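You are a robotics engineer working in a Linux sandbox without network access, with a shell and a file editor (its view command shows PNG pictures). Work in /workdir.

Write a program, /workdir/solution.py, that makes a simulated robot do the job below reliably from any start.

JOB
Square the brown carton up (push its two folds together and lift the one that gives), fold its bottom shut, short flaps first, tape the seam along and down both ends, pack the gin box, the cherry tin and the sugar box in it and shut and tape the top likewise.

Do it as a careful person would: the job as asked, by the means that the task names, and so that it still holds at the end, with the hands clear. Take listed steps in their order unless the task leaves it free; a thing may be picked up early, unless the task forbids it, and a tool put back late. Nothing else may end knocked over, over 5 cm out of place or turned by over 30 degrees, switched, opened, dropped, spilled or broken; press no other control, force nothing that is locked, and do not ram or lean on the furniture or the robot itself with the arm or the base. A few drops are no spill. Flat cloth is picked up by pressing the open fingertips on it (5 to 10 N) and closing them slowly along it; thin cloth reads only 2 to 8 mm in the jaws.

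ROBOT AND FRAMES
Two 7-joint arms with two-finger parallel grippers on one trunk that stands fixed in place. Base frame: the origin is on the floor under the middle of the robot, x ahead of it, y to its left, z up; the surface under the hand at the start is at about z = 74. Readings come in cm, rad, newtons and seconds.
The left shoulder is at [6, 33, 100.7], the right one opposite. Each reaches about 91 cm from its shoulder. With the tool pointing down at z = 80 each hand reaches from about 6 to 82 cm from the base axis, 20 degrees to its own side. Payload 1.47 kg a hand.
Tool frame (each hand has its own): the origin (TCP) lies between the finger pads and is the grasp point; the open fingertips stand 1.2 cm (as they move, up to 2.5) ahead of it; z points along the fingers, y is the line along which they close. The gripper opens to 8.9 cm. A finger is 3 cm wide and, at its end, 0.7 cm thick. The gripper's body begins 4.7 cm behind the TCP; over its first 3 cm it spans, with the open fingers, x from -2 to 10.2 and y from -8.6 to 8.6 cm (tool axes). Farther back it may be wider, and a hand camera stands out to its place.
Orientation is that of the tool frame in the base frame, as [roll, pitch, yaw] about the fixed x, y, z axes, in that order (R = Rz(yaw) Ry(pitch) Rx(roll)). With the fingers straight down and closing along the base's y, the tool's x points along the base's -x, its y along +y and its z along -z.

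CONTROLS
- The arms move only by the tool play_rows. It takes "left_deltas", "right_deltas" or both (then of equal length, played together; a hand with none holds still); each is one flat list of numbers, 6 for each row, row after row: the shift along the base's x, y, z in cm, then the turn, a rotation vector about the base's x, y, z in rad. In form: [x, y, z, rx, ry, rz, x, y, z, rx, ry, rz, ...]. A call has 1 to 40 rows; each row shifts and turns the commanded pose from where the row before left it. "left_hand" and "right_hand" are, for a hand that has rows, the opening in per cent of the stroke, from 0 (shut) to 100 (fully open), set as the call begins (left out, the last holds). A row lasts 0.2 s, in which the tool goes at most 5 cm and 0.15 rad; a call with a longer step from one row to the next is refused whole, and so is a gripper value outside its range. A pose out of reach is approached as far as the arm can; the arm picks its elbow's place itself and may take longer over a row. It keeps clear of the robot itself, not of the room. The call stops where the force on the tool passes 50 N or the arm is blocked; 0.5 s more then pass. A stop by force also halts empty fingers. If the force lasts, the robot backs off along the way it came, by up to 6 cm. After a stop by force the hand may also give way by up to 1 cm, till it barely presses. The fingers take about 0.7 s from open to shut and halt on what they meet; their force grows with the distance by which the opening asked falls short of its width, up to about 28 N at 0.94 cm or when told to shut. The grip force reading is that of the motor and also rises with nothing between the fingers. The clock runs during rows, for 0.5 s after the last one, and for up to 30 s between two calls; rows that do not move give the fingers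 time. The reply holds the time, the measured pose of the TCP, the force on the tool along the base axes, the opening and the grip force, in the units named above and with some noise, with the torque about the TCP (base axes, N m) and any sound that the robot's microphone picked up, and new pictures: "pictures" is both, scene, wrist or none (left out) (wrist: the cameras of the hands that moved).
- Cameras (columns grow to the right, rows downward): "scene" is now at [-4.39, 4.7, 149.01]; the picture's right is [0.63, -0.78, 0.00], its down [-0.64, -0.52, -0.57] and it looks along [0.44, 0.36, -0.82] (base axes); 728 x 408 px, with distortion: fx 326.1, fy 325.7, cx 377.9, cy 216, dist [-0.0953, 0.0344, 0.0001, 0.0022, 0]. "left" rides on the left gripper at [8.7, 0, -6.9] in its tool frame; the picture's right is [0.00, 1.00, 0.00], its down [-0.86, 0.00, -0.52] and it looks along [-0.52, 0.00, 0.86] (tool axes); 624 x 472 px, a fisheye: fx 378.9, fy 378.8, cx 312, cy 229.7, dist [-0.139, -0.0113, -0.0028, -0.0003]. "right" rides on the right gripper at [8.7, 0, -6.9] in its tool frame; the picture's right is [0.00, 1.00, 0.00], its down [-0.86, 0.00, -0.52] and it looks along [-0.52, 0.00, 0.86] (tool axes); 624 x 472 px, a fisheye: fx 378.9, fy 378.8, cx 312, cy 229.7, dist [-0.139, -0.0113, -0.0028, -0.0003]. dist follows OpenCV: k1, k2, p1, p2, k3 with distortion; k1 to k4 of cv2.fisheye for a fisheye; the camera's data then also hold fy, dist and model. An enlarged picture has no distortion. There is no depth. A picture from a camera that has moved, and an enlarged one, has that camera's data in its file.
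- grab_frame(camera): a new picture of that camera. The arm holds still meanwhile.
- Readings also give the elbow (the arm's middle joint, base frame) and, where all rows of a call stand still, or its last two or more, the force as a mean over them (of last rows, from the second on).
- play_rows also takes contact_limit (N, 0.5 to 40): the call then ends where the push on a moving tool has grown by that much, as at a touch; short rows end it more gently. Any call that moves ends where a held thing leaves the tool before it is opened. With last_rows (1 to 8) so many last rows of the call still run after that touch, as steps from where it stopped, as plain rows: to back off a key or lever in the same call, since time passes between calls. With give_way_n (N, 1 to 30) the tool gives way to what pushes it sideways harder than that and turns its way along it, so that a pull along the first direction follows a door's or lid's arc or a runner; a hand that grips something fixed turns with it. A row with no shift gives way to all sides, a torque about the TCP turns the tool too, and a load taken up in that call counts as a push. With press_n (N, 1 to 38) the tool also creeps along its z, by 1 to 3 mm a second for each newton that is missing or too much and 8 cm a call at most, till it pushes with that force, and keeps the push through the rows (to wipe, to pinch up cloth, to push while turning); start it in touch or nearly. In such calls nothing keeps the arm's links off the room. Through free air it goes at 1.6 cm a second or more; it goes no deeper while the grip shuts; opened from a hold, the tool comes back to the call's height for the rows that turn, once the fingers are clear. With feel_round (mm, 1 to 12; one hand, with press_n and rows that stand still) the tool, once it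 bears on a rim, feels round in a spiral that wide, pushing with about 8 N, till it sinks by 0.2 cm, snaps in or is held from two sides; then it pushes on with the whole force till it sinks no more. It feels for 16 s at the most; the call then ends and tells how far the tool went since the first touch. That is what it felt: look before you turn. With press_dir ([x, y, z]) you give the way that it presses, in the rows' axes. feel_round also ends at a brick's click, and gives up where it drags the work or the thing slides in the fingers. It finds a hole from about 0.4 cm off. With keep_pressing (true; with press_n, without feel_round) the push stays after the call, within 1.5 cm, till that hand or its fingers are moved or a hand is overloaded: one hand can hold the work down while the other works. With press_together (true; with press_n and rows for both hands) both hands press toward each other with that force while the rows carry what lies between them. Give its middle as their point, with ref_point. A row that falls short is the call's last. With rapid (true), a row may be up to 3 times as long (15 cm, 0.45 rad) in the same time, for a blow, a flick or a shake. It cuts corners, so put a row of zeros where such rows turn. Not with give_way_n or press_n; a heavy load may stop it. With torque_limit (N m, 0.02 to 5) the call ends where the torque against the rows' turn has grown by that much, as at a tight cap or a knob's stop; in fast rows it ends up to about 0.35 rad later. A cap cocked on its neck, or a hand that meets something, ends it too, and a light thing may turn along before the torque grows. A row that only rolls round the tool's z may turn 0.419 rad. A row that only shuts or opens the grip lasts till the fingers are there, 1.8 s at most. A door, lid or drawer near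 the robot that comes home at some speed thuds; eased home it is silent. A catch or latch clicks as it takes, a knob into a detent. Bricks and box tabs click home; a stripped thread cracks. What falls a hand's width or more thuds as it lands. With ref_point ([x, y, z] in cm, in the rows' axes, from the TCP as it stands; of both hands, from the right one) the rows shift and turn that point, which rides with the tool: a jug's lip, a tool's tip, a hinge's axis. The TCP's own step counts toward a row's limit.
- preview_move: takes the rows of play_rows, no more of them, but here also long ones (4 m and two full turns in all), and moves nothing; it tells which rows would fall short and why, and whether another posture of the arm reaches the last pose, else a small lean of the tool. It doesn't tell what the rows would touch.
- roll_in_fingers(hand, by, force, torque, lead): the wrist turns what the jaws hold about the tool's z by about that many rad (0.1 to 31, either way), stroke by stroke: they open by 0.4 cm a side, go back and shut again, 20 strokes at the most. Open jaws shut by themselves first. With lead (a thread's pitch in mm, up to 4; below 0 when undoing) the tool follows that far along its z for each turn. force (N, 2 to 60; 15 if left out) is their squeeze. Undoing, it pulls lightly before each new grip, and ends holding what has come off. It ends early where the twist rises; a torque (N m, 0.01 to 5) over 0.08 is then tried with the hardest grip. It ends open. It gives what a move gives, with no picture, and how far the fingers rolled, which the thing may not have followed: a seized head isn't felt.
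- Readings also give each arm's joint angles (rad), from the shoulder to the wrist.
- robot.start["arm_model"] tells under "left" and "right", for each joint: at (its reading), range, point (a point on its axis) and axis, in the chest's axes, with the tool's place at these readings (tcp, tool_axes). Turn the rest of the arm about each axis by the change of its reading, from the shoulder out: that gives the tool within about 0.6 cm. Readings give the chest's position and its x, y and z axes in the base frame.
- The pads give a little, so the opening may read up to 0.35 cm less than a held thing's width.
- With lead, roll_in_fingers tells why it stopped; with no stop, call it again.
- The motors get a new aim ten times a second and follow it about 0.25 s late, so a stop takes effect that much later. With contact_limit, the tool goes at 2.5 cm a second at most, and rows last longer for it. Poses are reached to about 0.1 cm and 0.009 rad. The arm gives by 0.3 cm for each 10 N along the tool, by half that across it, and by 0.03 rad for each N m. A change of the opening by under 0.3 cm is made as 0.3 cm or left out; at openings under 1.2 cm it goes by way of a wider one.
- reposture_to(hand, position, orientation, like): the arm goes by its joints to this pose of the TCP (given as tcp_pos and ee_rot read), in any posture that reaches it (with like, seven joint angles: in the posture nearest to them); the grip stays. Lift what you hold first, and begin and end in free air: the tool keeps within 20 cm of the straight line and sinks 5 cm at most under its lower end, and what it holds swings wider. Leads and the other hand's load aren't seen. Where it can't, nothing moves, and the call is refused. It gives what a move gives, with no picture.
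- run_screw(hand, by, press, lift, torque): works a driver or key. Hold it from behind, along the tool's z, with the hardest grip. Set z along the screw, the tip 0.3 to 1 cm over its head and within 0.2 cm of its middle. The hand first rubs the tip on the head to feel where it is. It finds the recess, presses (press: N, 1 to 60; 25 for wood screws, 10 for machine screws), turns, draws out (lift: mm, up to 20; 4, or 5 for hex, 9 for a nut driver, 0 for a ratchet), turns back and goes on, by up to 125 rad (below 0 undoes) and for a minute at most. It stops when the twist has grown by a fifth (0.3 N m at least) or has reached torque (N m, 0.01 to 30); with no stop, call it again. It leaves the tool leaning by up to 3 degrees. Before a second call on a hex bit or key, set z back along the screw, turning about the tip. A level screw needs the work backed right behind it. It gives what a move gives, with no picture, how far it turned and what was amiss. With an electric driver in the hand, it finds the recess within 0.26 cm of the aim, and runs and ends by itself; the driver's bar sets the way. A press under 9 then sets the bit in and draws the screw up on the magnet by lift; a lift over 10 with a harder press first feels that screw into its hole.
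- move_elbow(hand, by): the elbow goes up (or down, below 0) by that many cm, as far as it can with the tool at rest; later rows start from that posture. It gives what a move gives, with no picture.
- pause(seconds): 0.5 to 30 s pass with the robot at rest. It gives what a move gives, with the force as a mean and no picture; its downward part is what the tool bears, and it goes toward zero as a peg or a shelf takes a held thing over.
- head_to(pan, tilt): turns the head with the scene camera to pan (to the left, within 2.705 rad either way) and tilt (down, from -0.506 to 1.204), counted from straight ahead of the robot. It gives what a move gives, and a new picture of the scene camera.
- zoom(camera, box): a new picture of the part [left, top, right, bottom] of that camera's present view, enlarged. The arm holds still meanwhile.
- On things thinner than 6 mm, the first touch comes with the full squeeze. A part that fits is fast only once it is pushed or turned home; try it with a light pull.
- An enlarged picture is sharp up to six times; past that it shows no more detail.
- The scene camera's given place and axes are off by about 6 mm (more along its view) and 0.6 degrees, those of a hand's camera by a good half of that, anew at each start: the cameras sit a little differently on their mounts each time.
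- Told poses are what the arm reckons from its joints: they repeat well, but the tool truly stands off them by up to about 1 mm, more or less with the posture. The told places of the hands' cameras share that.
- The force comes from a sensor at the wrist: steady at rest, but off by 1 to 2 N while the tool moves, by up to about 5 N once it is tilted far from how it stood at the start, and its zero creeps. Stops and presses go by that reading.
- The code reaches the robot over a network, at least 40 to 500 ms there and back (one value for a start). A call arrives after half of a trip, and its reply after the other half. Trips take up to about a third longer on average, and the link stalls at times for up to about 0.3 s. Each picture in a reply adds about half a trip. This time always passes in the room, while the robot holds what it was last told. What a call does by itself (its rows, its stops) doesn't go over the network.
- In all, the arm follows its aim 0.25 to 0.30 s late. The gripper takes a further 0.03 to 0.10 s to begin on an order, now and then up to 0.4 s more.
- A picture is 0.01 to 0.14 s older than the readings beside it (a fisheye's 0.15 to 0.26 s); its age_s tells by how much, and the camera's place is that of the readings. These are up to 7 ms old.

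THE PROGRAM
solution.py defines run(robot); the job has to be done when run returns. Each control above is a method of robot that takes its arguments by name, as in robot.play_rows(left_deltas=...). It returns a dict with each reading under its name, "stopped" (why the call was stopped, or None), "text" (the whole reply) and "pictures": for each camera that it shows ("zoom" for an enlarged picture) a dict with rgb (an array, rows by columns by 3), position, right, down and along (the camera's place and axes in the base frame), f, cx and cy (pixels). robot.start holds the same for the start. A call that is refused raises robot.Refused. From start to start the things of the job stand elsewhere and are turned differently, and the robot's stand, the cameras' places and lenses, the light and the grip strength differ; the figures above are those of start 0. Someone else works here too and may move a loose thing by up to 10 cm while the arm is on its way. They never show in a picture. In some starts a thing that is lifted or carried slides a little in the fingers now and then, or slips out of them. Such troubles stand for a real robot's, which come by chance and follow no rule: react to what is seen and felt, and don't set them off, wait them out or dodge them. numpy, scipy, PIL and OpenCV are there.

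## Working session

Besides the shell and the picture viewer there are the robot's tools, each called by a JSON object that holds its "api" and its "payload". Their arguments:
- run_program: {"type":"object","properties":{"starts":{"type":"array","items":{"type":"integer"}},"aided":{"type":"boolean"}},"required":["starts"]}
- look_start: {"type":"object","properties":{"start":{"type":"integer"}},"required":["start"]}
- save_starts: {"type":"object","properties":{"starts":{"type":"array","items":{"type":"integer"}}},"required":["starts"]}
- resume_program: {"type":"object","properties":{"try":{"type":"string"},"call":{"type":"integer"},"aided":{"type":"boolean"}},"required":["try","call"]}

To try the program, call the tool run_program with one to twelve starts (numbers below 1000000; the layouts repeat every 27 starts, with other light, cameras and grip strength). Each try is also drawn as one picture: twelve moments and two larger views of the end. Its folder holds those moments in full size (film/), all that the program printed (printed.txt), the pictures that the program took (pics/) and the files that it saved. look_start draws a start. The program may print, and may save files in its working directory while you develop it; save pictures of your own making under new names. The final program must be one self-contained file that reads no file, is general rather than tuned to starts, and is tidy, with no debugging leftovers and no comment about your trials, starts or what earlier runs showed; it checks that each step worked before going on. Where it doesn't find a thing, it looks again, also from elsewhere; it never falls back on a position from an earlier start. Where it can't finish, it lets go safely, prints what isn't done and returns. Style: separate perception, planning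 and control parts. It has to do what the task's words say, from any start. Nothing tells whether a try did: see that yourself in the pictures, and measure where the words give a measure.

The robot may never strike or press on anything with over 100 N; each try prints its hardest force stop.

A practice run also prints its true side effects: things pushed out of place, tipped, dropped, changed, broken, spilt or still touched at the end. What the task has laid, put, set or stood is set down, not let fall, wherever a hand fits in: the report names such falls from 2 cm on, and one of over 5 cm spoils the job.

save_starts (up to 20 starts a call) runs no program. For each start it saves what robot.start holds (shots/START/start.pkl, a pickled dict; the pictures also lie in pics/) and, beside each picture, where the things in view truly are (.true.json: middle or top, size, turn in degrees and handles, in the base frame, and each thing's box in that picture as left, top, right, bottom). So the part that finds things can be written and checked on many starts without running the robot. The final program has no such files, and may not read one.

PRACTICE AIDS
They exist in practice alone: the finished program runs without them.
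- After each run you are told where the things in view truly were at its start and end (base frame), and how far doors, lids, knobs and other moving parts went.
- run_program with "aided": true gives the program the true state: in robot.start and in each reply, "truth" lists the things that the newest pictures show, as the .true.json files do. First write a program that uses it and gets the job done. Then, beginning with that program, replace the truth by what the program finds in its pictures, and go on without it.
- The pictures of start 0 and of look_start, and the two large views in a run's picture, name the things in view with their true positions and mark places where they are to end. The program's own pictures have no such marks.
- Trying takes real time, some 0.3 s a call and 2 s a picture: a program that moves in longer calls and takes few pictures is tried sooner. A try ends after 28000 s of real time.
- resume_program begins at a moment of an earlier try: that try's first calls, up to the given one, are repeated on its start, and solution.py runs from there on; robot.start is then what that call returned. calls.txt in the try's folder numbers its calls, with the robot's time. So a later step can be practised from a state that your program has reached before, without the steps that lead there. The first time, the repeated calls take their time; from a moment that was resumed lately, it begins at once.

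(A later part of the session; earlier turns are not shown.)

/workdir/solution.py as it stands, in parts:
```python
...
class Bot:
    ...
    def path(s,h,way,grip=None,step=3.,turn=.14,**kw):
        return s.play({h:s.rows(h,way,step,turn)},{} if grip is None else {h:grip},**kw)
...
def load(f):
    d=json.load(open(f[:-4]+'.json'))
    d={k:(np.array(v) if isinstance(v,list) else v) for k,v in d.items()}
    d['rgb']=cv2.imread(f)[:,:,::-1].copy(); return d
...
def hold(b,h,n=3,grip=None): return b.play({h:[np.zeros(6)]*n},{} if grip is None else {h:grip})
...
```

View /workdir/runs/028_start20/film.png

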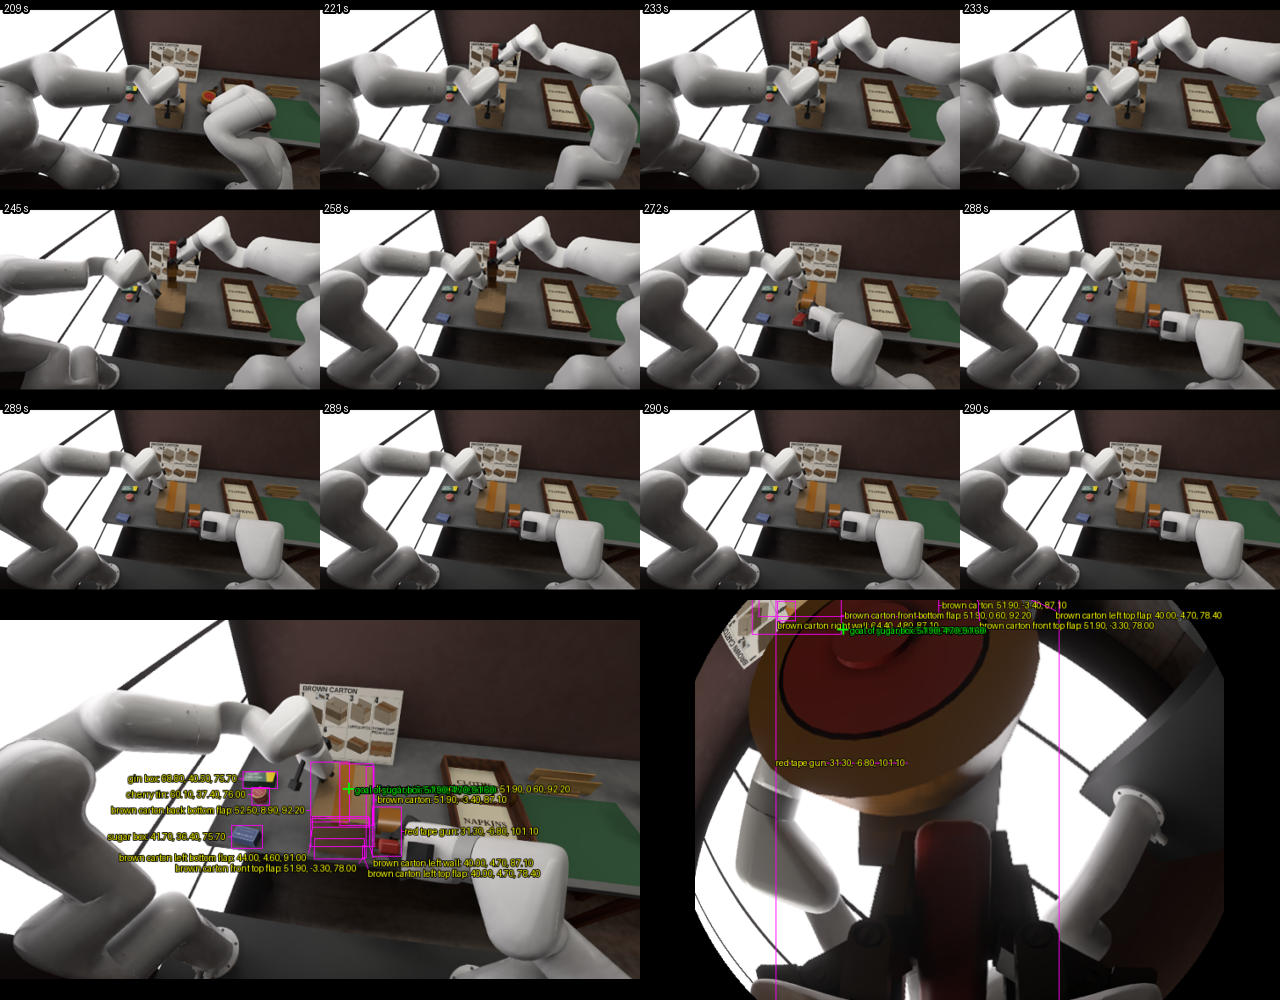

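```bash
mkdir -p /workdir/src; cd /workdir/src
cat > p0_base.py <<'E'
"""Make up a flat carton, tape its bottom, pack three goods in it, and tape its top.

Parts: geometry, perception (pictures to poses), planning (poses and arm postures),
control (moves and touches) and the job's steps. Lengths in cm, forces in N, base frame.
"""
from dataclasses import dataclass

import cv2
import numpy as np
from scipy import ndimage, optimize
from scipy.spatial.transform import Rotation

# ================================================================ geometry

X, Y, Z = np.eye(3)
HANDS = ('left', 'right')
TABLE = 74.0


class Trouble(Exception):
    """A step cannot be carried out, or did not work."""


def unit(v):
    v = np.asarray(v, float)
    return v / np.linalg.norm(v)


def cos(degrees):
    return np.cos(np.radians(degrees))


def sin(degrees):
    return np.sin(np.radians(degrees))


def turn(axis, degrees):
    return Rotation.from_rotvec(unit(axis) * np.radians(degrees)).as_matrix()


def rotvec(matrix):
    return Rotation.from_matrix(matrix).as_rotvec()


def heading(degrees):
    return np.array([cos(degrees), sin(degrees), 0.0])


def bearing(v):
    return float(np.degrees(np.arctan2(v[1], v[0])))


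def wrap(degrees, period=360.0):
    return (degrees + period / 2) % period - period / 2


def at_height(p, z):
    return np.array([p[0], p[1], z])


def frame(z, x):
    """Tool axes with the fingers along z and the camera's side toward x."""
    z = unit(z)
    x = unit(np.asarray(x, float) - z * np.dot(x, z))
    return np.column_stack([x, np.cross(z, x), z])


def shifted(pose, by):
    return pose[0] + by, pose[1]


def between(a, b, share):
    spin = Rotation.from_rotvec(rotvec(b[1] @ a[1].T) * share).as_matrix()
    return a[0] + (b[0] - a[0]) * share, spin @ a[1]


def gap(a, b):
    """Distance (cm) and angle (rad) between two poses."""
    return np.linalg.norm(b[0] - a[0]), np.linalg.norm(rotvec(b[1] @ a[1].T))


E
cat > p2_arm.py <<'E'
# ================================================================ planning: arm postures

@dataclass
class Room:
    front: float    # x of the table's front edge
    left: float     # y of the table's left edge; the window stands just beyond it
    back: float     # x of the foot of what stands at the back of the table


class Arm:
    """Kinematics of one arm, on many postures at once."""

    def __init__(self, start, hand):
        model = start['arm_model'][hand]
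        chest, origin = np.array(start['chest axes']).T, np.array(start['chest position'])
        self.rest = np.array(model['at'])
        self.low, self.high = np.array(model['range']).T
        self.points = np.array(model['point']) @ chest.T + origin
        self.axes = np.array([unit(a) for a in model['axis']]) @ chest.T
        self.tcp = chest @ model['tcp'] + origin
        tool = chest @ np.array(model['tool_axes']).T
        self.tool = frame(tool[:, 2], tool[:, 0])
        self.skew = [np.cross(np.eye(3), a) for a in self.axes]

    def forward(self, q):
        spin, shift = np.tile(np.eye(3), (len(q), 1, 1)), np.zeros((len(q), 3))
        points, axes = np.empty((2, len(q), 7, 3))
        for i, (point, skew) in enumerate(zip(self.points, self.skew)):
            points[:, i], axes[:, i] = spin @ point + shift, spin @ self.axes[i]
            d = (q[:, i] - self.rest[i])[:, None, None]
            spin = spin @ (np.eye(3) + np.sin(d) * skew + (1 - np.cos(d)) * (skew @ skew))
            shift = points[:, i] - spin @ point
        return spin @ self.tcp + shift, spin @ self.tool, points, axes

    def solve(self, pose, q, rounds):
        """Least joint motion to the pose; gives the postures and how far each falls short."""
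        for _ in range(rounds):
            p, tool, points, axes = self.forward(q)
            miss = np.hstack([(pose[0] - p) / 30, rotvec(pose[1] @ tool.transpose(0, 2, 1))])
            jt = np.concatenate([np.cross(axes, p[:, None] - points) / 30, axes], axis=2)
            step = (jt @ np.linalg.solve(jt.transpose(0, 2, 1) @ jt + 1e-4 * np.eye(6), miss[..., None]))[..., 0]
            step *= 0.3 / np.maximum(np.abs(step).max(1, keepdims=True), 0.3)
            q = np.clip(q + step, self.low, self.high)
        return q, 30 * np.abs(miss).max(1)

    def balls(self, q):
        """Centres and radii of balls that hold the links, and of those that hold the hand."""
        p, tool, points, axes = self.forward(q)
        shoulder, upper, elbow, wrist = (points[:, i] for i in (1, 2, 3, 4))
        fore = wrist + axes[:, 4] * np.sum(axes[:, 4] * (elbow - wrist), 1, keepdims=True)
        links = [(elbow + axes[:, 3] * s, 7) for s in (-4, 4)] + [(upper, 7), ((shoulder + upper) / 2, 8)]
        links += [(wrist + axes[:, 5] * s, 5.5) for s in (-3.5, 3.5)]
        links += [(fore + (wrist - fore) * s, 6.5) for s in (0, 0.25, 0.5, 0.75)]
        links += [(p - tool[:, :, 2] * s, 5) for s in (22, 27)]
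        parts = [((0, 3, 0), 2.5), ((0, -3, 0), 2.5), ((0, 5.5, -6), 3.2), ((0, -5.5, -6), 3.2),
                 ((8.5, 0, -7.5), 3.2), ((-3, 0, -16), 5), ((0, 0, -12), 5)]
        hand = [(p + tool @ np.array(place, float), r) for place, r in parts]
        return [(np.stack([c for c, _ in group], 1), np.array([r for _, r in group])) for group in (links, hand)]

    def margin(self, q, room, floor=None):
        """Free room (cm) round each posture, joint limits counted in; the hand keeps above floor."""
        (links, radii), (hand, hand_radii) = self.balls(q)
        every, all_radii = np.concatenate([links, hand], 1), np.r_[radii, hand_radii]
        window = room.left + 1 - every[..., 1] - all_radii
        mast = np.hypot(every[..., 0] + 8, every[..., 1]) - all_radii - 6
        table = links[..., 2] - radii - TABLE - 6
        back = np.maximum(room.back - links[..., 0], links[..., 2] - TABLE - 27) - radii
        limits = 25 * np.minimum(q - self.low, self.high - q)
        stretch = 25 * (q[:, 3:4] - 0.35)
        parts = [window, mast, table, back, limits, stretch]
        if floor is not None:
            parts.append(2 + np.maximum(hand[..., 2] - floor, room.front - 12 - hand[..., 0]) - hand_radii)
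        return np.concatenate(parts, 1).min(1)

    def follow(self, q, way, room):
        """The least margin while each posture follows the way in straight lines, and where it ends."""
        worst = self.margin(q, room)
        for a, b in zip(way, way[1:]):
            distance, angle = gap(a, b)
            count = int(max(distance / 3, angle / 0.12)) + 1
            for k in range(1, count + 1):
                q, short = self.solve(between(a, b, k / count), q, 3)
                worst = np.minimum(worst, np.where(short > 0.3, -20 - short, self.margin(q, room)))
        return worst, q

    def postures(self, pose):
        """Postures that reach the pose, with the elbow in many places."""
        toward = np.radians(bearing(pose[0] - pose[1][:, 2] * 25 - self.points[0]))
        seeds = [[toward + swing, pitch, -swing, 1.8, 0, 1.2, roll] for swing in np.linspace(-1.2, 1.2, 7)
                 for pitch in (-0.4, 0.5) for roll in (-2, 0, 2)]
        q, short = self.solve(pose, np.array(seeds), 40)
        return q[short < 0.05]

    def best_posture(self, way, room, now=None, floor=None):
        """The posture at the way's first pose that leaves most margin on it and on the swing to it."""
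        q = self.postures(way[0])
        if not len(q):
            return -np.inf, None
        worst = self.follow(q, way, room)[0]
        cost = 0.5 * np.abs(q[:, [2, 4]]).sum(1)
        if now is not None:
            allowed = max(0.0, 3 - self.margin(now[None], room, floor)[0])
            for share in np.linspace(0.1, 0.9, 9):
                worst = np.minimum(worst, self.margin(now + (q - now) * share, room, floor) + allowed)
            cost += 0.1 * np.abs(q - now).sum(1)
        best = np.argmax(np.minimum(worst, 8) - cost)
        return worst[best], q[best]


E
cat > p4_control.py <<'E'
# ================================================================ control

class Hands:
    """Moves the two hands and keeps track of the poses that they are told to hold."""

    def __init__(self, robot):
        self.robot, self.reply = robot, robot.start
        self.arms = {hand: Arm(robot.start, hand) for hand in HANDS}
        self.aim = {hand: self.pose(hand) for hand in HANDS}
        self.room = Room(front=20.0, left=max(45.0, self.pose('left')[0][1] + 8), back=62.0)
        self.heard = ''

    def pose(self, hand):
        return (np.array(self.reply[hand + '_tcp_pos'], float),
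                Rotation.from_euler('xyz', self.reply[hand + '_ee_rot']).as_matrix())

    def force(self, hand):
        return np.array(self.reply[hand + '_wrist_force'], float)

    def width(self, hand):
        return self.reply[hand + '_gripper_width']

    def joints(self, hand):
        return np.array(self.reply[hand + '_joint angles'], float)

    def move(self, left=None, right=None, step=3.0, turn_step=0.14, grip=None, rest=0, **options):
        """Both hands go through their lists of poses in step. False if a touch ended the move."""
        ways = {hand: way for hand, way in zip(HANDS, (left, right)) if way is not None}
        now, rows = dict(self.aim), {hand: [] for hand in ways}
        for poses in zip(*ways.values()):
            deltas = {hand: np.r_[pose[0] - now[hand][0], rotvec(pose[1] @ now[hand][1].T)]
                      for hand, pose in zip(ways, poses)}
            count = max(max(np.linalg.norm(d[:3]) / step, np.linalg.norm(d[3:]) / turn_step) for d in deltas.values())
            count = max(1, int(np.ceil(count - 1e-6)))
            for hand, pose in zip(ways, poses):
                rows[hand] += [deltas[hand] / count] * count
                now[hand] = pose
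        rows = {hand: np.array(r + [np.zeros(6)] * rest) for hand, r in rows.items()}
        for hand, width in (grip or {}).items():
            options[hand + '_hand'] = float(np.clip(width / STROKE * 100, 0, 100))
        for first in range(0, len(next(iter(rows.values()))), 40):
            part = {hand + '_deltas': r[first:first + 40].ravel().round(5).tolist() for hand, r in rows.items()}
            self.reply = self.robot.play_rows(**part, **options)
            self.heard += ' '.join(line for line in self.reply['text'].split('\n') if 'heard' in line)
            if self.reply['stopped']:
                self.aim = {hand: self.pose(hand) for hand in HANDS}
                if 'contact_limit' in options:
                    return False
                raise Trouble('a move was stopped: ' + str(self.reply['stopped']))
        self.aim = now
        return True

    def go(self, hand, *way, width=None, **options):
        return self.move(**{hand: way}, grip=None if width is None else {hand: width}, **options)

    def nudge(self, hand, by, **options):
        return self.go(hand, shifted(self.aim[hand], by), **options)

    def swing(self, hand, way, floor=CLEAR):
        """Goes by the joints to the way's first pose, in a posture from which the whole way can be followed."""
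        margin, q = self.arms[hand].best_posture(way, self.room, self.joints(hand), floor)
        log('swing', hand, margin, q)
        if margin < -3:
            raise Trouble(f'the {hand} arm has no posture for its next move')
        position, tool = way[0]
        self.reply = self.robot.reposture_to(hand=hand, position=position.tolist(), like=q.tolist(),
                                             orientation=Rotation.from_matrix(tool).as_euler('xyz').tolist())
        self.aim[hand] = self.pose(hand)
        if self.reply['stopped']:
            raise Trouble('a move was stopped: ' + str(self.reply['stopped']))


E
cat > p3_plan.py <<'E'
# ================================================================ planning: poses of the hands

STROKE = 8.9
CLEAR = TABLE + 27.0
PARK = {'left': (np.array([26.0, 31.0, 112.0]), frame(-Z, heading(-60))),
        'right': (np.array([26.0, -33.0, 112.0]), frame(-Z, heading(-20)))}


E
cat > dbg.py <<'E'
import pickle
np.set_printoptions(precision=2,suppress=True,linewidth=200)
def log(*a): print(*[(round(float(x),2) if isinstance(x,(float,np.floating)) else x) for x in a])
def show(h,tag=''):
    L=h.reply
    print(tag,'t',L['time_s'],*[f"| {k[0]} {L[k+'_tcp_pos']} F{L[k+'_wrist_force']} w{L[k+'_gripper_width']}" for k in HANDS])
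def truth(h,tag='',cam='scene',quiet=False):
    r=h.robot.grab_frame(camera=cam); T={t['name']:t for t in r['truth']}
    s=' '.join(f"{n[13:].replace(' flap','').replace('bottom','B').replace('top','T').replace(' ','')}={t['now']:.0f}" for n,t in sorted(T.items()) if 'now' in t)
    c=T.get('brown carton')
    if not quiet: print('  #',tag,s,'|',c and (c['centre'],c['yaw'],c['tilt']))
    return T
E
cat > e.py <<'E'
def run(robot):
    h=Hands(robot)
    for k in HANDS: h.swing(k,[PARK[k]],TABLE+12)
    r=robot.head_to(pan=0.2,tilt=0.88)
    pickle.dump(dict(truth=r['truth'],pic=r['pictures']['scene'],q=[h.joints(k) for k in HANDS]),open('survey.pkl','wb'))
E
cat > mk.sh <<'E'
cd /workdir/src; cat p0_base.py $(ls p1*.py 2>/dev/null) p2_arm.py p3_plan.py p4_control.py $(ls p5*.py 2>/dev/null) dbg.py $(ls aid.py 2>/dev/null) ${1:-e.py} > ../solution.py
E
sh mk.sh; cd ..; cat > /tmp/t.py <<'E'
import pickle,time,sys
sys.path.insert(0,'/workdir')
from solution import *
class R: pass
for s in range(27):
    r=R(); r.start=pickle.load(open(f'/workdir/shots/{s}/start.pkl','rb')); h=Hands(r)
    t=time.time()
    print(s,h.room.left,*[h.arms[k].best_posture([PARK[k]],h.room,h.joints(k),TABLE+12) for k in HANDS],round(time.time()-t,2))
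E
python3 /tmp/t.py
```

```text
0 49.1 (np.float64(4.269974809701033), array([ 0.08, -0.91,  0.01,  2.3 ,  0.01,  1.75, -0.96])) (np.float64(15.776045756492717), array([-0.04, -0.91,  0.02,  2.3 ,  0.01,  1.75,  0.33])) 0.05
1 45.0 (np.float64(3.6575796267032246), array([-0.09, -0.91,  0.09,  2.3 ,  0.07,  1.76, -1.07])) (np.float64(15.237285319219637), array([-0.04, -0.91,  0.02,  2.3 ,  0.01,  1.75,  0.33])) 0.05
2 45.0 (np.float64(3.543984402638567), array([-0.09, -0.91,  0.09,  2.3 ,  0.07,  1.76, -1.07])) (np.float64(15.348943765328116), array([-0.03, -0.91,  0.02,  2.3 ,  0.01,  1.75,  0.33])) 0.05
3 56.19 (np.float64(6.494041452232196), array([ 0.26, -0.91, -0.08,  2.3 , -0.06,  1.75, -0.85])) (np.float64(15.775639924809557), array([-0.04, -0.91,  0.02,  2.3 ,  0.01,  1.75,  0.33])) 0.04
4 51.15 (np.float64(5.9037684952956155), array([ 0.08, -0.91,  0.01,  2.3 ,  0.01,  1.75, -0.96])) (np.float64(15.818867817970332), array([-0.03, -0.91,  0.02,  2.3 ,  0.01,  1.75,  0.33])) 0.04
5 46.78 (np.float64(4.346623520025638), array([-0.09, -0.91,  0.09,  2.29,  0.07,  1.76, -1.07])) (np.float64(14.185116427096347), array([-0.04, -0.91,  0.02,  2.3 ,  0.01,  1.75,  0.33])) 0.04
6 45.0 (np.float64(3.9847641909314078), array([-0.09, -0.91,  0.09,  2.3 ,  0.07,  1.76, -1.07])) (np.float64(15.801586997145371), array([-0.04, -0.91,  0.02,  2.3 ,  0.01,  1.75,  0.33])) 0.04
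7 45.0 (np.float64(3.9163205415147218), array([-0.09, -0.91,  0.09,  2.29,  0.07,  1.76, -1.07])) (np.float64(15.804160439789445), array([-0.04, -0.91,  0.02,  2.3 ,  0.01,  1.75,  0.33])) 0.04
8 45.0 (np.float64(3.8130896486603616), array([-0.09, -0.91,  0.09,  2.29,  0.07,  1.76, -1.07])) (np.float64(15.281409751789724), array([-0.04, -0.91,  0.02,  2.3 ,  0.01,  1.75,  0.33])) 0.04
9 46.46 (np.float64(4.371717106127377), array([-0.09, -0.91,  0.09,  2.3 ,  0.07,  1.76, -1.07])) (np.float64(15.796502584380704), array([-0.04, -0.91,  0.02,  2.3 ,  0.01,  1.75,  0.33])) 0.03
10 45.35 (np.float64(4.337965308340479), array([-0.09, -0.91,  0.09,  2.29,  0.07,  1.76, -1.07])) (np.float64(15.823792997270697), array([-0.03, -0.91,  0.02,  2.3 ,  0.01,  1.75,  0.33])) 0.03
11 47.73 (np.float64(4.085432570764702), array([ 0.04, -0.91,  0.03,  2.3 ,  0.02,  1.75, -0.99])) (np.float64(15.798162758298616), array([-0.04, -0.91,  0.02,  2.3 ,  0.01,  1.75,  0.33])) 0.03
12 49.73 (np.float64(5.805274000026785), array([ 0.04, -0.91,  0.03,  2.3 ,  0.02,  1.75, -0.99])) (np.float64(14.015671980932638), array([-0.04, -0.91,  0.02,  2.3 ,  0.01,  1.75,  0.33])) 0.05
13 47.91 (np.float64(4.3848023198204436), array([-0.09, -0.91,  0.09,  2.3 ,  0.07,  1.76, -1.07])) (np.float64(15.797883684190904), array([-0.04, -0.91,  0.02,  2.3 ,  0.01,  1.75,  0.33])) 0.03
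14 49.19 (np.float64(5.442195384524385), array([ 0.04, -0.91,  0.03,  2.3 ,  0.02,  1.75, -0.99])) (np.float64(15.814537831854445), array([-0.04, -0.91,  0.02,  2.3 ,  0.01,  1.75,  0.33])) 0.04
15 45.0 (np.float64(3.1830792574159013), array([-0.09, -0.91,  0.09,  2.29,  0.07,  1.76, -1.07])) (np.float64(15.79797977372153), array([-0.04, -0.91,  0.02,  2.3 ,  0.01,  1.75,  0.33])) 0.04
16 49.54 (np.float64(5.20344644119136), array([ 0.04, -0.91,  0.03,  2.3 ,  0.02,  1.75, -0.99])) (np.float64(15.794143476441683), array([-0.04, -0.91,  0.02,  2.3 ,  0.01,  1.75,  0.33])) 0.04
17 50.02 (np.float64(5.033214183667581), array([ 0.08, -0.91,  0.01,  2.3 ,  0.01,  1.75, -0.96])) (np.float64(14.764321161660334), array([-0.04, -0.91,  0.02,  2.3 ,  0.01,  1.75,  0.33])) 0.03
18 53.08 (np.float64(5.8427330607911685), array([ 0.19, -0.91, -0.05,  2.3 , -0.04,  1.75, -0.89])) (np.float64(15.789703774319147), array([-0.04, -0.91,  0.02,  2.3 ,  0.01,  1.75,  0.33])) 0.04
19 45.0 (np.float64(2.8647962049092897), array([-0.09, -0.91,  0.09,  2.29,  0.07,  1.76, -1.07])) (np.float64(15.772423019219861), array([-0.04, -0.91,  0.02,  2.3 ,  0.01,  1.75,  0.33])) 0.03
20 49.11 (np.float64(5.257485981337368), array([ 0.04, -0.9 ,  0.03,  2.3 ,  0.02,  1.75, -0.98])) (np.float64(15.507491923062137), array([-0.04, -0.91,  0.02,  2.3 ,  0.01,  1.75,  0.33])) 0.04
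21 56.03 (np.float64(6.388053713997387), array([ 0.26, -0.91, -0.08,  2.3 , -0.06,  1.75, -0.85])) (np.float64(15.815493784081383), array([-0.04, -0.91,  0.02,  2.3 ,  0.01,  1.75,  0.33])) 0.03
22 45.0 (np.float64(5.143061102883443), array([-0.13, -0.91,  0.11,  2.29,  0.09,  1.76, -1.09])) (np.float64(15.850306856923325), array([-0.03, -0.91,  0.02,  2.3 ,  0.01,  1.75,  0.33])) 0.04
23 45.0 (np.float64(3.41174814432906), array([-0.09, -0.91,  0.09,  2.3 ,  0.07,  1.76, -1.07])) (np.float64(15.75351080754887), array([-0.04, -0.91,  0.02,  2.3 ,  0.01,  1.75,  0.33])) 0.03
24 47.81 (np.float64(4.036264504840673), array([ 0.04, -0.91,  0.03,  2.3 ,  0.02,  1.75, -0.99])) (np.float64(15.79101953990201), array([-0.04, -0.91,  0.02,  2.3 ,  0.01,  1.75,  0.33])) 0.04
25 49.46 (np.float64(5.669559392401375), array([ 0.04, -0.91,  0.03,  2.3 ,  0.02,  1.75, -0.99])) (np.float64(15.814231906818485), array([-0.03, -0.91,  0.02,  2.3 ,  0.01,  1.75,  0.33])) 0.03
26 51.96 (np.float64(5.427713596678814), array([ 0.13, -0.9 , -0.02,  2.3 , -0.01,  1.75, -0.93])) (np.float64(15.795337911348462), array([-0.04, -0.91,  0.02,  2.3 ,  0.01,  1.75,  0.33])) 0.04
```

{"api": "run_program", "payload": {"starts": [7,18,22], "aided": true}}

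```text
start 7: the program ran to its end; ended at 10 s after 3 calls; force stops 0; side effects: none; picture: runs/029_start7/film.png
truly, at the start (base frame, cm): gin box middle [80.5, 38.7, 75.7], turned 42.0 degrees; brown carton inside top [57.3, 11.0, 82.3], turned -90.0 degrees; cherry tin middle [67.5, 36.5, 76.0], turned 156.0 degrees; sugar box middle [49.1, 28.2, 75.7], turned 99.0 degrees; brown carton back bottom flap middle [52.7, -5.0, 75.1], turned to 0.0 degrees (shut 90.0, open 0.0); brown carton front bottom flap middle [52.7, 11.0, 74.2], turned to 0.0 degrees (shut 90.0, open 0.0); brown carton back wall middle [61.8, -5.0, 75.1], turned to 178.0 degrees (shut 90.0, open 0.0); brown carton left bottom flap middle [53.1, 15.0, 74.8], turned to 0.0 degrees (shut 90.0, open 0.0); brown carton left wall middle [61.8, 15.0, 74.8], turned to 2.0 degrees (shut 90.0, open 0.0); brown carton back top flap middle [70.9, -5.0, 75.1], turned to 0.0 degrees (shut 90.0, open 0.0); brown carton front top flap middle [70.9, 11.0, 74.2], turned to 0.0 degrees (shut 90.0, open 0.0); brown carton left top flap middle [70.5, 15.0, 74.8], turned to 0.0 degrees (shut 90.0, open 0.0)
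truly, at the end (base frame, cm): gin box middle [80.5, 38.7, 75.7], turned 42.0 degrees; brown carton inside top [57.3, 11.0, 82.3], turned -90.0 degrees; cherry tin middle [67.5, 36.5, 76.0], turned 156.0 degrees; sugar box middle [49.1, 28.2, 75.7], turned 99.0 degrees
truly, parts that move: brown carton back bottom flap turns from 90 (shut) to 0 (open) degrees: 0 at the start, 0 to 0 on the way, 0 at the end; brown carton front bottom flap turns from 90 (shut) to 0 (open) degrees: 0 at the start, 0 to 0 on the way, 0 at the end; brown carton back wall turns from 90 (shut) to 0 (open) degrees: 178 at the start, 178 to 178 on the way, 178 at the end; brown carton left bottom flap turns from 90 (shut) to 0 (open) degrees: 0 at the start, 0 to 0 on the way, 0 at the end; brown carton left wall turns from 90 (shut) to 0 (open) degrees: 2 at the start, 2 to 2 on the way, 2 at the end; brown carton back top flap turns from 90 (shut) to 0 (open) degrees: 0 at the start, 0 to 0 on the way, 0 at the end; brown carton front top flap turns from 90 (shut) to 0 (open) degrees: 0 at the start, 0 to 0 on the way, 0 at the end; brown carton left top flap turns from 90 (shut) to 0 (open) degrees: 0 at the start, 0 to 0 on the way, 0 at the end
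swing left 3.92 [-0.09 -0.91  0.09  2.29  0.07  1.76 -1.07]
swing right 15.8 [-0.04 -0.91  0.02  2.3   0.01  1.75  0.33]

start 18: the program ran to its end; ended at 10 s after 3 calls; force stops 0; side effects: none; picture: runs/029_start18/film.png
truly, at the start (base frame, cm): brown carton middle [37.8, 24.4, 74.2], turned -92.0 degrees; gin box middle [58.6, 54.4, 75.7], turned 1.0 degrees; brown carton inside top [33.4, 24.6, 82.3], turned -92.0 degrees; cherry tin middle [39.1, 51.5, 76.0], turned -19.0 degrees; sugar box middle [28.7, 46.4, 75.7], turned 6.0 degrees; brown carton left bottom flap middle [29.3, 28.8, 74.8], turned to 0.0 degrees (shut 90.0, open 0.0); brown carton left wall middle [38.0, 28.4, 74.8], turned to 2.0 degrees (shut 90.0, open 0.0); brown carton left top flap middle [46.7, 28.0, 74.8], turned to 0.0 degrees (shut 90.0, open 0.0); brown carton front bottom flap middle [28.7, 24.8, 74.2], turned to 0.0 degrees (shut 90.0, open 0.0); brown carton back wall middle [37.2, 8.4, 75.1], turned to 178.0 degrees (shut 90.0, open 0.0); brown carton back top flap middle [46.3, 8.0, 75.1], turned to 0.0 degrees (shut 90.0, open 0.0); brown carton back bottom flap middle [28.0, 8.8, 75.1], turned to 0.0 degrees (shut 90.0, open 0.0); brown carton front top flap middle [46.9, 24.0, 74.2], turned to 0.0 degrees (shut 90.0, open 0.0); red tape gun middle [47.4, -10.4, 76.9], turned -19.0 degrees; leaflet middle [75.3, 16.8, 87.3], turned -89.0 degrees
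truly, at the end (base frame, cm): brown carton middle [37.8, 24.4, 74.2], turned -92.0 degrees; gin box middle [58.6, 54.4, 75.7], turned 1.0 degrees; brown carton inside top [33.4, 24.6, 82.3], turned -92.0 degrees; cherry tin middle [39.1, 51.5, 76.0], turned -19.0 degrees; sugar box middle [28.7, 46.4, 75.7], turned 6.0 degrees; brown carton left bottom flap middle [29.3, 28.8, 74.8], turned to 0.0 degrees (shut 90.0, open 0.0); brown carton front bottom flap middle [28.7, 24.8, 74.2], turned to 0.0 degrees (shut 90.0, open 0.0); brown carton left wall middle [38.0, 28.4, 74.8], turned to 2.0 degrees (shut 90.0, open 0.0); bar caddy middle [47.4, -36.5, 76.9], turned -90.0 degrees; brown carton left top flap middle [46.7, 28.0, 74.8], turned to 0.0 degrees (shut 90.0, open 0.0); brown carton back bottom flap middle [28.0, 8.8, 75.1], turned to 0.0 degrees (shut 90.0, open 0.0); brown carton front top flap middle [46.9, 24.0, 74.2], turned to 0.0 degrees (shut 90.0, open 0.0); brown carton back wall middle [37.2, 8.4, 75.1], turned to 178.0 degrees (shut 90.0, open 0.0)
truly, parts that move: brown carton left bottom flap turns from 90 (shut) to 0 (open) degrees: 0 at the start, 0 to 0 on the way, 0 at the end; brown carton left wall turns from 90 (shut) to 0 (open) degrees: 2 at the start, 2 to 2 on the way, 2 at the end; brown carton left top flap turns from 90 (shut) to 0 (open) degrees: 0 at the start, 0 to 0 on the way, 0 at the end; brown carton front bottom flap turns from 90 (shut) to 0 (open) degrees: 0 at the start, 0 to 0 on the way, 0 at the end; brown carton back wall turns from 90 (shut) to 0 (open) degrees: 178 at the start, 178 to 178 on the way, 178 at the end; brown carton back top flap turns from 90 (shut) to 0 (open) degrees: 0 at the start, 0 to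 0 on the way, 0 at the end; brown carton back bottom flap turns from 90 (shut) to 0 (open) degrees: 0 at the start, 0 to 0 on the way, 0 at the end; brown carton front top flap turns from 90 (shut) to 0 (open) degrees: 0 at the start, 0 to 0 on the way, 0 at the end
swing left 5.84 [ 0.19 -0.91 -0.05  2.3  -0.04  1.75 -0.89]
swing right 15.79 [-0.04 -0.91  0.02  2.3   0.01  1.75  0.33]

start 22: the program ran to its end; ended at 11 s after 3 calls; force stops 0; side effects: none; picture: runs/029_start22/film.png
truly, at the start (base frame, cm): gin box middle [81.8, 39.1, 75.7], turned 148.0 degrees; brown carton inside top [60.3, 8.8, 82.3], turned -113.0 degrees; cherry tin middle [69.3, 29.3, 76.0], turned -41.0 degrees; sugar box middle [57.8, 37.4, 75.7], turned 75.0 degrees; brown carton back bottom flap middle [49.9, -4.2, 75.1], turned to 0.0 degrees (shut 90.0, open 0.0); brown carton right bottom flap middle [48.7, -8.1, 74.5], turned to -0.0 degrees (shut 90.0, open 0.0); brown carton back wall middle [58.3, -7.7, 75.1], turned to 178.0 degrees (shut 90.0, open 0.0); brown carton front bottom flap middle [56.0, 10.5, 74.2], turned to 0.0 degrees (shut 90.0, open 0.0); brown carton left bottom flap middle [57.9, 14.1, 74.8], turned to 0.0 degrees (shut 90.0, open 0.0); brown carton back top flap middle [66.8, -11.2, 75.1], turned to 0.0 degrees (shut 90.0, open 0.0); brown carton left wall middle [66.0, 10.8, 74.8], turned to 2.0 degrees (shut 90.0, open 0.0); brown carton front top flap middle [72.9, 3.6, 74.2], turned to 0.0 degrees (shut 90.0, open 0.0); brown carton left top flap middle [74.1, 7.4, 74.8], turned to 0.0 degrees (shut 90.0, open 0.0); red tape gun middle [72.5, -25.6, 76.9], turned 15.0 degrees
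truly, at the end (base frame, cm): gin box middle [81.8, 39.1, 75.7], turned 148.0 degrees; brown carton inside top [60.3, 8.8, 82.3], turned -113.0 degrees; cherry tin middle [69.3, 29.3, 76.0], turned -41.0 degrees; sugar box middle [57.8, 37.4, 75.7], turned 75.0 degrees
truly, parts that move: brown carton back bottom flap turns from 90 (shut) to 0 (open) degrees: 0 at the start, 0 to 0 on the way, 0 at the end; brown carton right bottom flap turns from 90 (shut) to 0 (open) degrees: -0 at the start, -0 to -0 on the way, -0 at the end; brown carton back wall turns from 90 (shut) to 0 (open) degrees: 178 at the start, 178 to 178 on the way, 178 at the end; brown carton front bottom flap turns from 90 (shut) to 0 (open) degrees: 0 at the start, 0 to 0 on the way, 0 at the end; brown carton left bottom flap turns from 90 (shut) to 0 (open) degrees: 0 at the start, 0 to 0 on the way, 0 at the end; brown carton back top flap turns from 90 (shut) to 0 (open) degrees: 0 at the start, 0 to 0 on the way, 0 at the end; brown carton left wall turns from 90 (shut) to 0 (open) degrees: 2 at the start, 2 to 2 on the way, 2 at the end; brown carton front top flap turns from 90 (shut) to 0 (open) degrees: 0 at the start, 0 to 0 on the way, 0 at the end
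swing left 5.14 [-0.13 -0.91  0.11  2.29  0.09  1.76 -1.09]
swing right 15.85 [-0.03 -0.91  0.02  2.3   0.01  1.75  0.33]
```

```bash
cd /workdir; ls runs/029_start7 runs/029_start7/pics; python3 dev/mont.py pics/a.png 2 728 runs/029_start{7,18,22}/pics/003_scene.png; cat dev/mont.py
```

```text
runs/029_start7:
calls.txt
film
film.png
pics
printed.txt
solution.py
survey.pkl

runs/029_start7/pics:
000_left.json
000_left.png
000_right.json
000_right.png
000_scene.json
000_scene.png
004_scene.json
004_scene.png
import sys,cv2,numpy as np,glob,os
out=sys.argv[1]; cols=int(sys.argv[2]); w=int(sys.argv[3]); fs=sys.argv[4:]
ims=[]
for f in fs:
    im=cv2.imread(f); im=cv2.resize(im,(w,int(im.shape[0]*w/im.shape[1])),interpolation=cv2.INTER_AREA)
    if os.environ.get('G'): im=(255*(im/255.)**float(os.environ['G'])).astype(np.uint8)
    cv2.putText(im,os.path.basename(f)[:-4],(5,18),0,.55,(0,255,0),1); ims.append(im)
rows=[]
for i in range(0,len(ims),cols):
    r=ims[i:i+cols]; h=max(x.shape[0] for x in r)
    r=[np.vstack([x,np.zeros((h-x.shape[0],w,3),np.uint8)]) for x in r]
    while len(r)<cols: r.append(np.zeros((h,w,3),np.uint8))
    rows.append(np.hstack(r))
cv2.imwrite(out,np.vstack(rows))[ WARN:0@0.008] global loadsave.cpp:275 findDecoder imread_('runs/029_start7/pics/003_scene.png'): can't open/read file: check file path/integrity
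Traceback (most recent call last):
  File "/workdir/dev/mont.py", line 5, in <module>
    im=cv2.imread(f); im=cv2.resize(im,(w,int(im.shape[0]*w/im.shape[1])),interpolation=cv2.INTER_AREA)
                                              ^^^^^^^^
AttributeError: 'NoneType' object has no attribute 'shape'
```

View /workdir/pics/a.png

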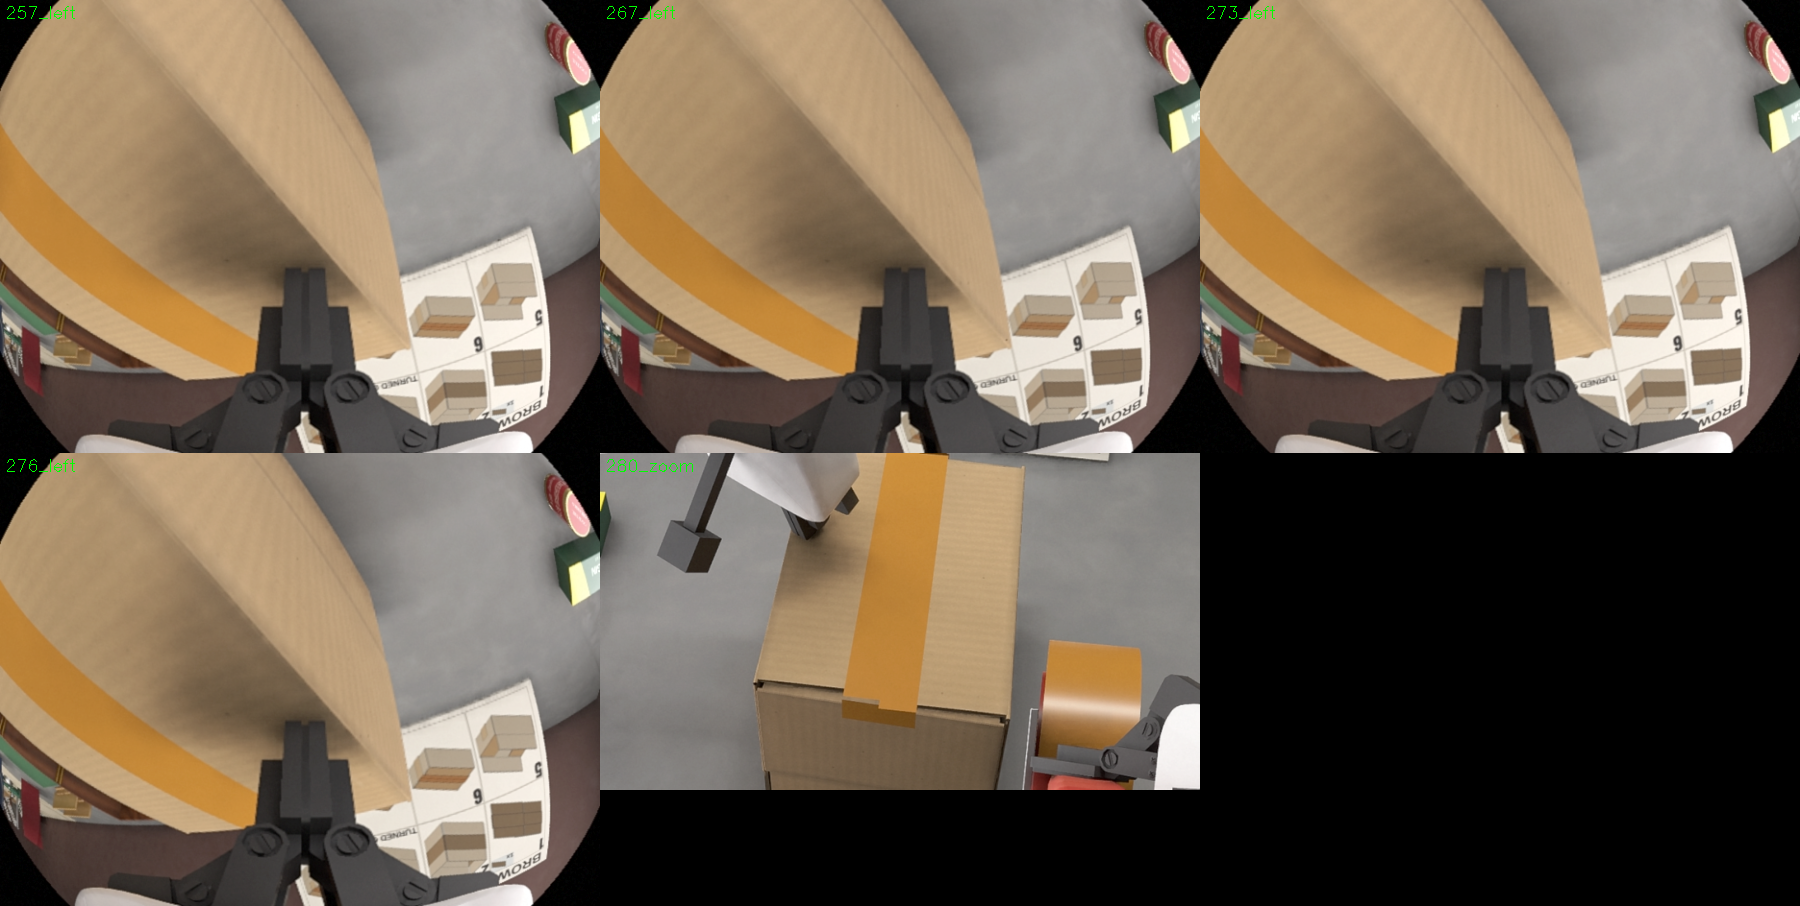

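```bash
cd /workdir; python3 dev/mont.py pics/a.png 2 728 runs/029_start{7,18,22}/pics/004_scene.png; cat runs/029_start7/pics/004_scene.json
```

```text
{"position": [-2.32, 1.59, 149.72], "right": [0.1977, -0.9803, 0.0], "down": [-0.7549, -0.1523, -0.6379], "along": [0.6253, 0.1261, -0.7701], "f": 385.6, "cx": 377.9, "cy": 216.0, "fy": 385.2, "dist": [-0.0953, 0.0344, 0.0001, 0.0022, 0], "model": "radial", "age_s": 0.019}
```

View /workdir/pics/a.png

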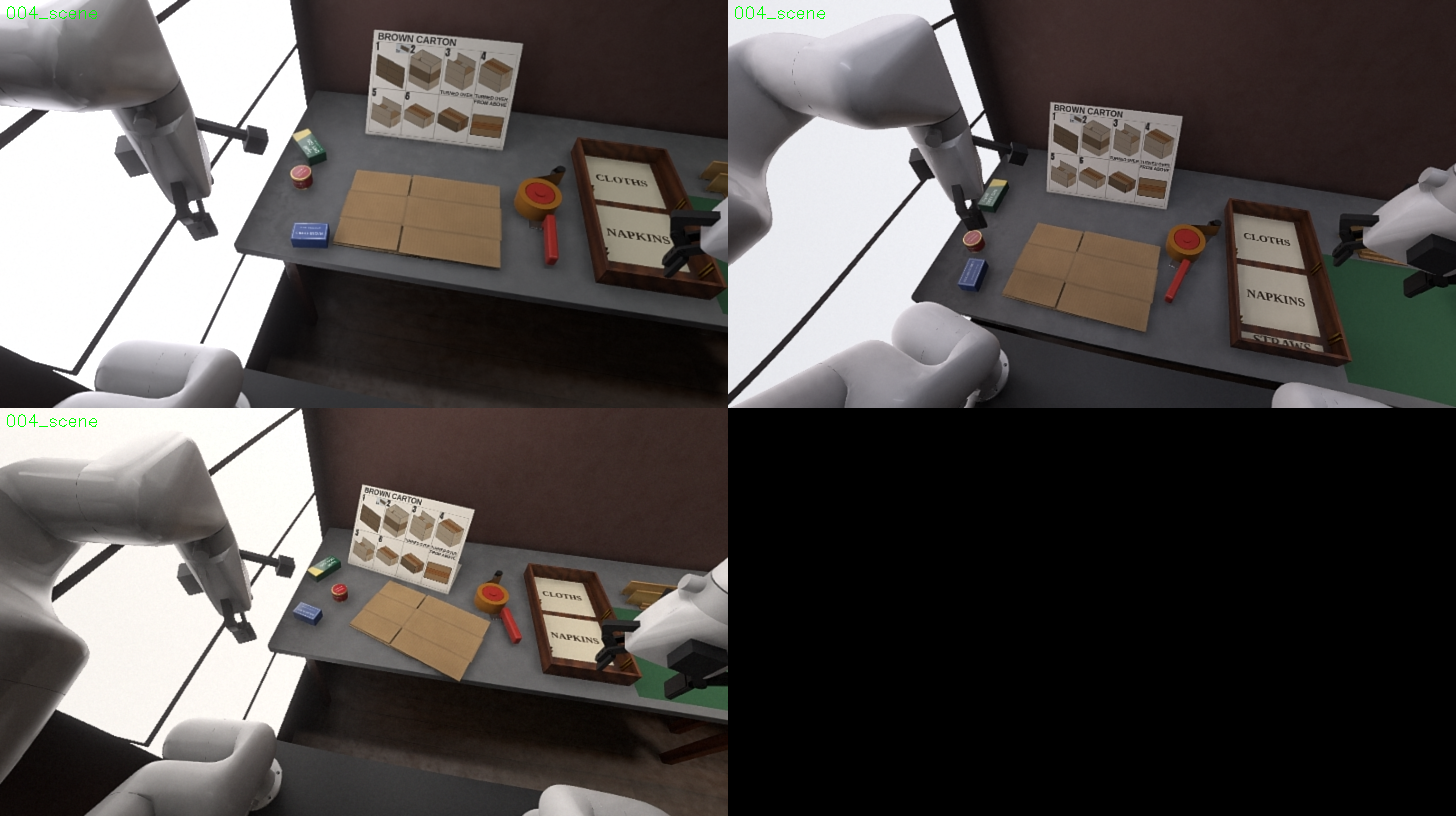

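```bash
cd /workdir/src; python3 - <<'E'
s=open('p3_plan.py').read()
s=s.replace("(np.array([26.0, 31.0, 112.0]), frame(-Z, heading(-60)))","(np.array([23.0, 32.0, 116.0]), frame(-Z, heading(-15)))").replace("(np.array([26.0, -33.0, 112.0]), frame(-Z, heading(-20)))","(np.array([23.0, -33.0, 116.0]), frame(-Z, heading(15)))")
open('p3_plan.py','w').write(s)
E
cat > e.py <<'E'
def run(robot):
    h=Hands(robot)
    for k in HANDS: h.swing(k,[PARK[k]],TABLE+12)
    r=robot.head_to(pan=0.2,tilt=0.9)
    z=robot.zoom(camera='scene',box=[200,70,600,340])
    pickle.dump(dict(truth=r['truth']+z['truth'],pic=r['pictures']['scene'],zoom=z['pictures']['zoom']),open('survey.pkl','wb'))
def log(*a): pass
E
sh mk.sh
```

```text
(no output)
```

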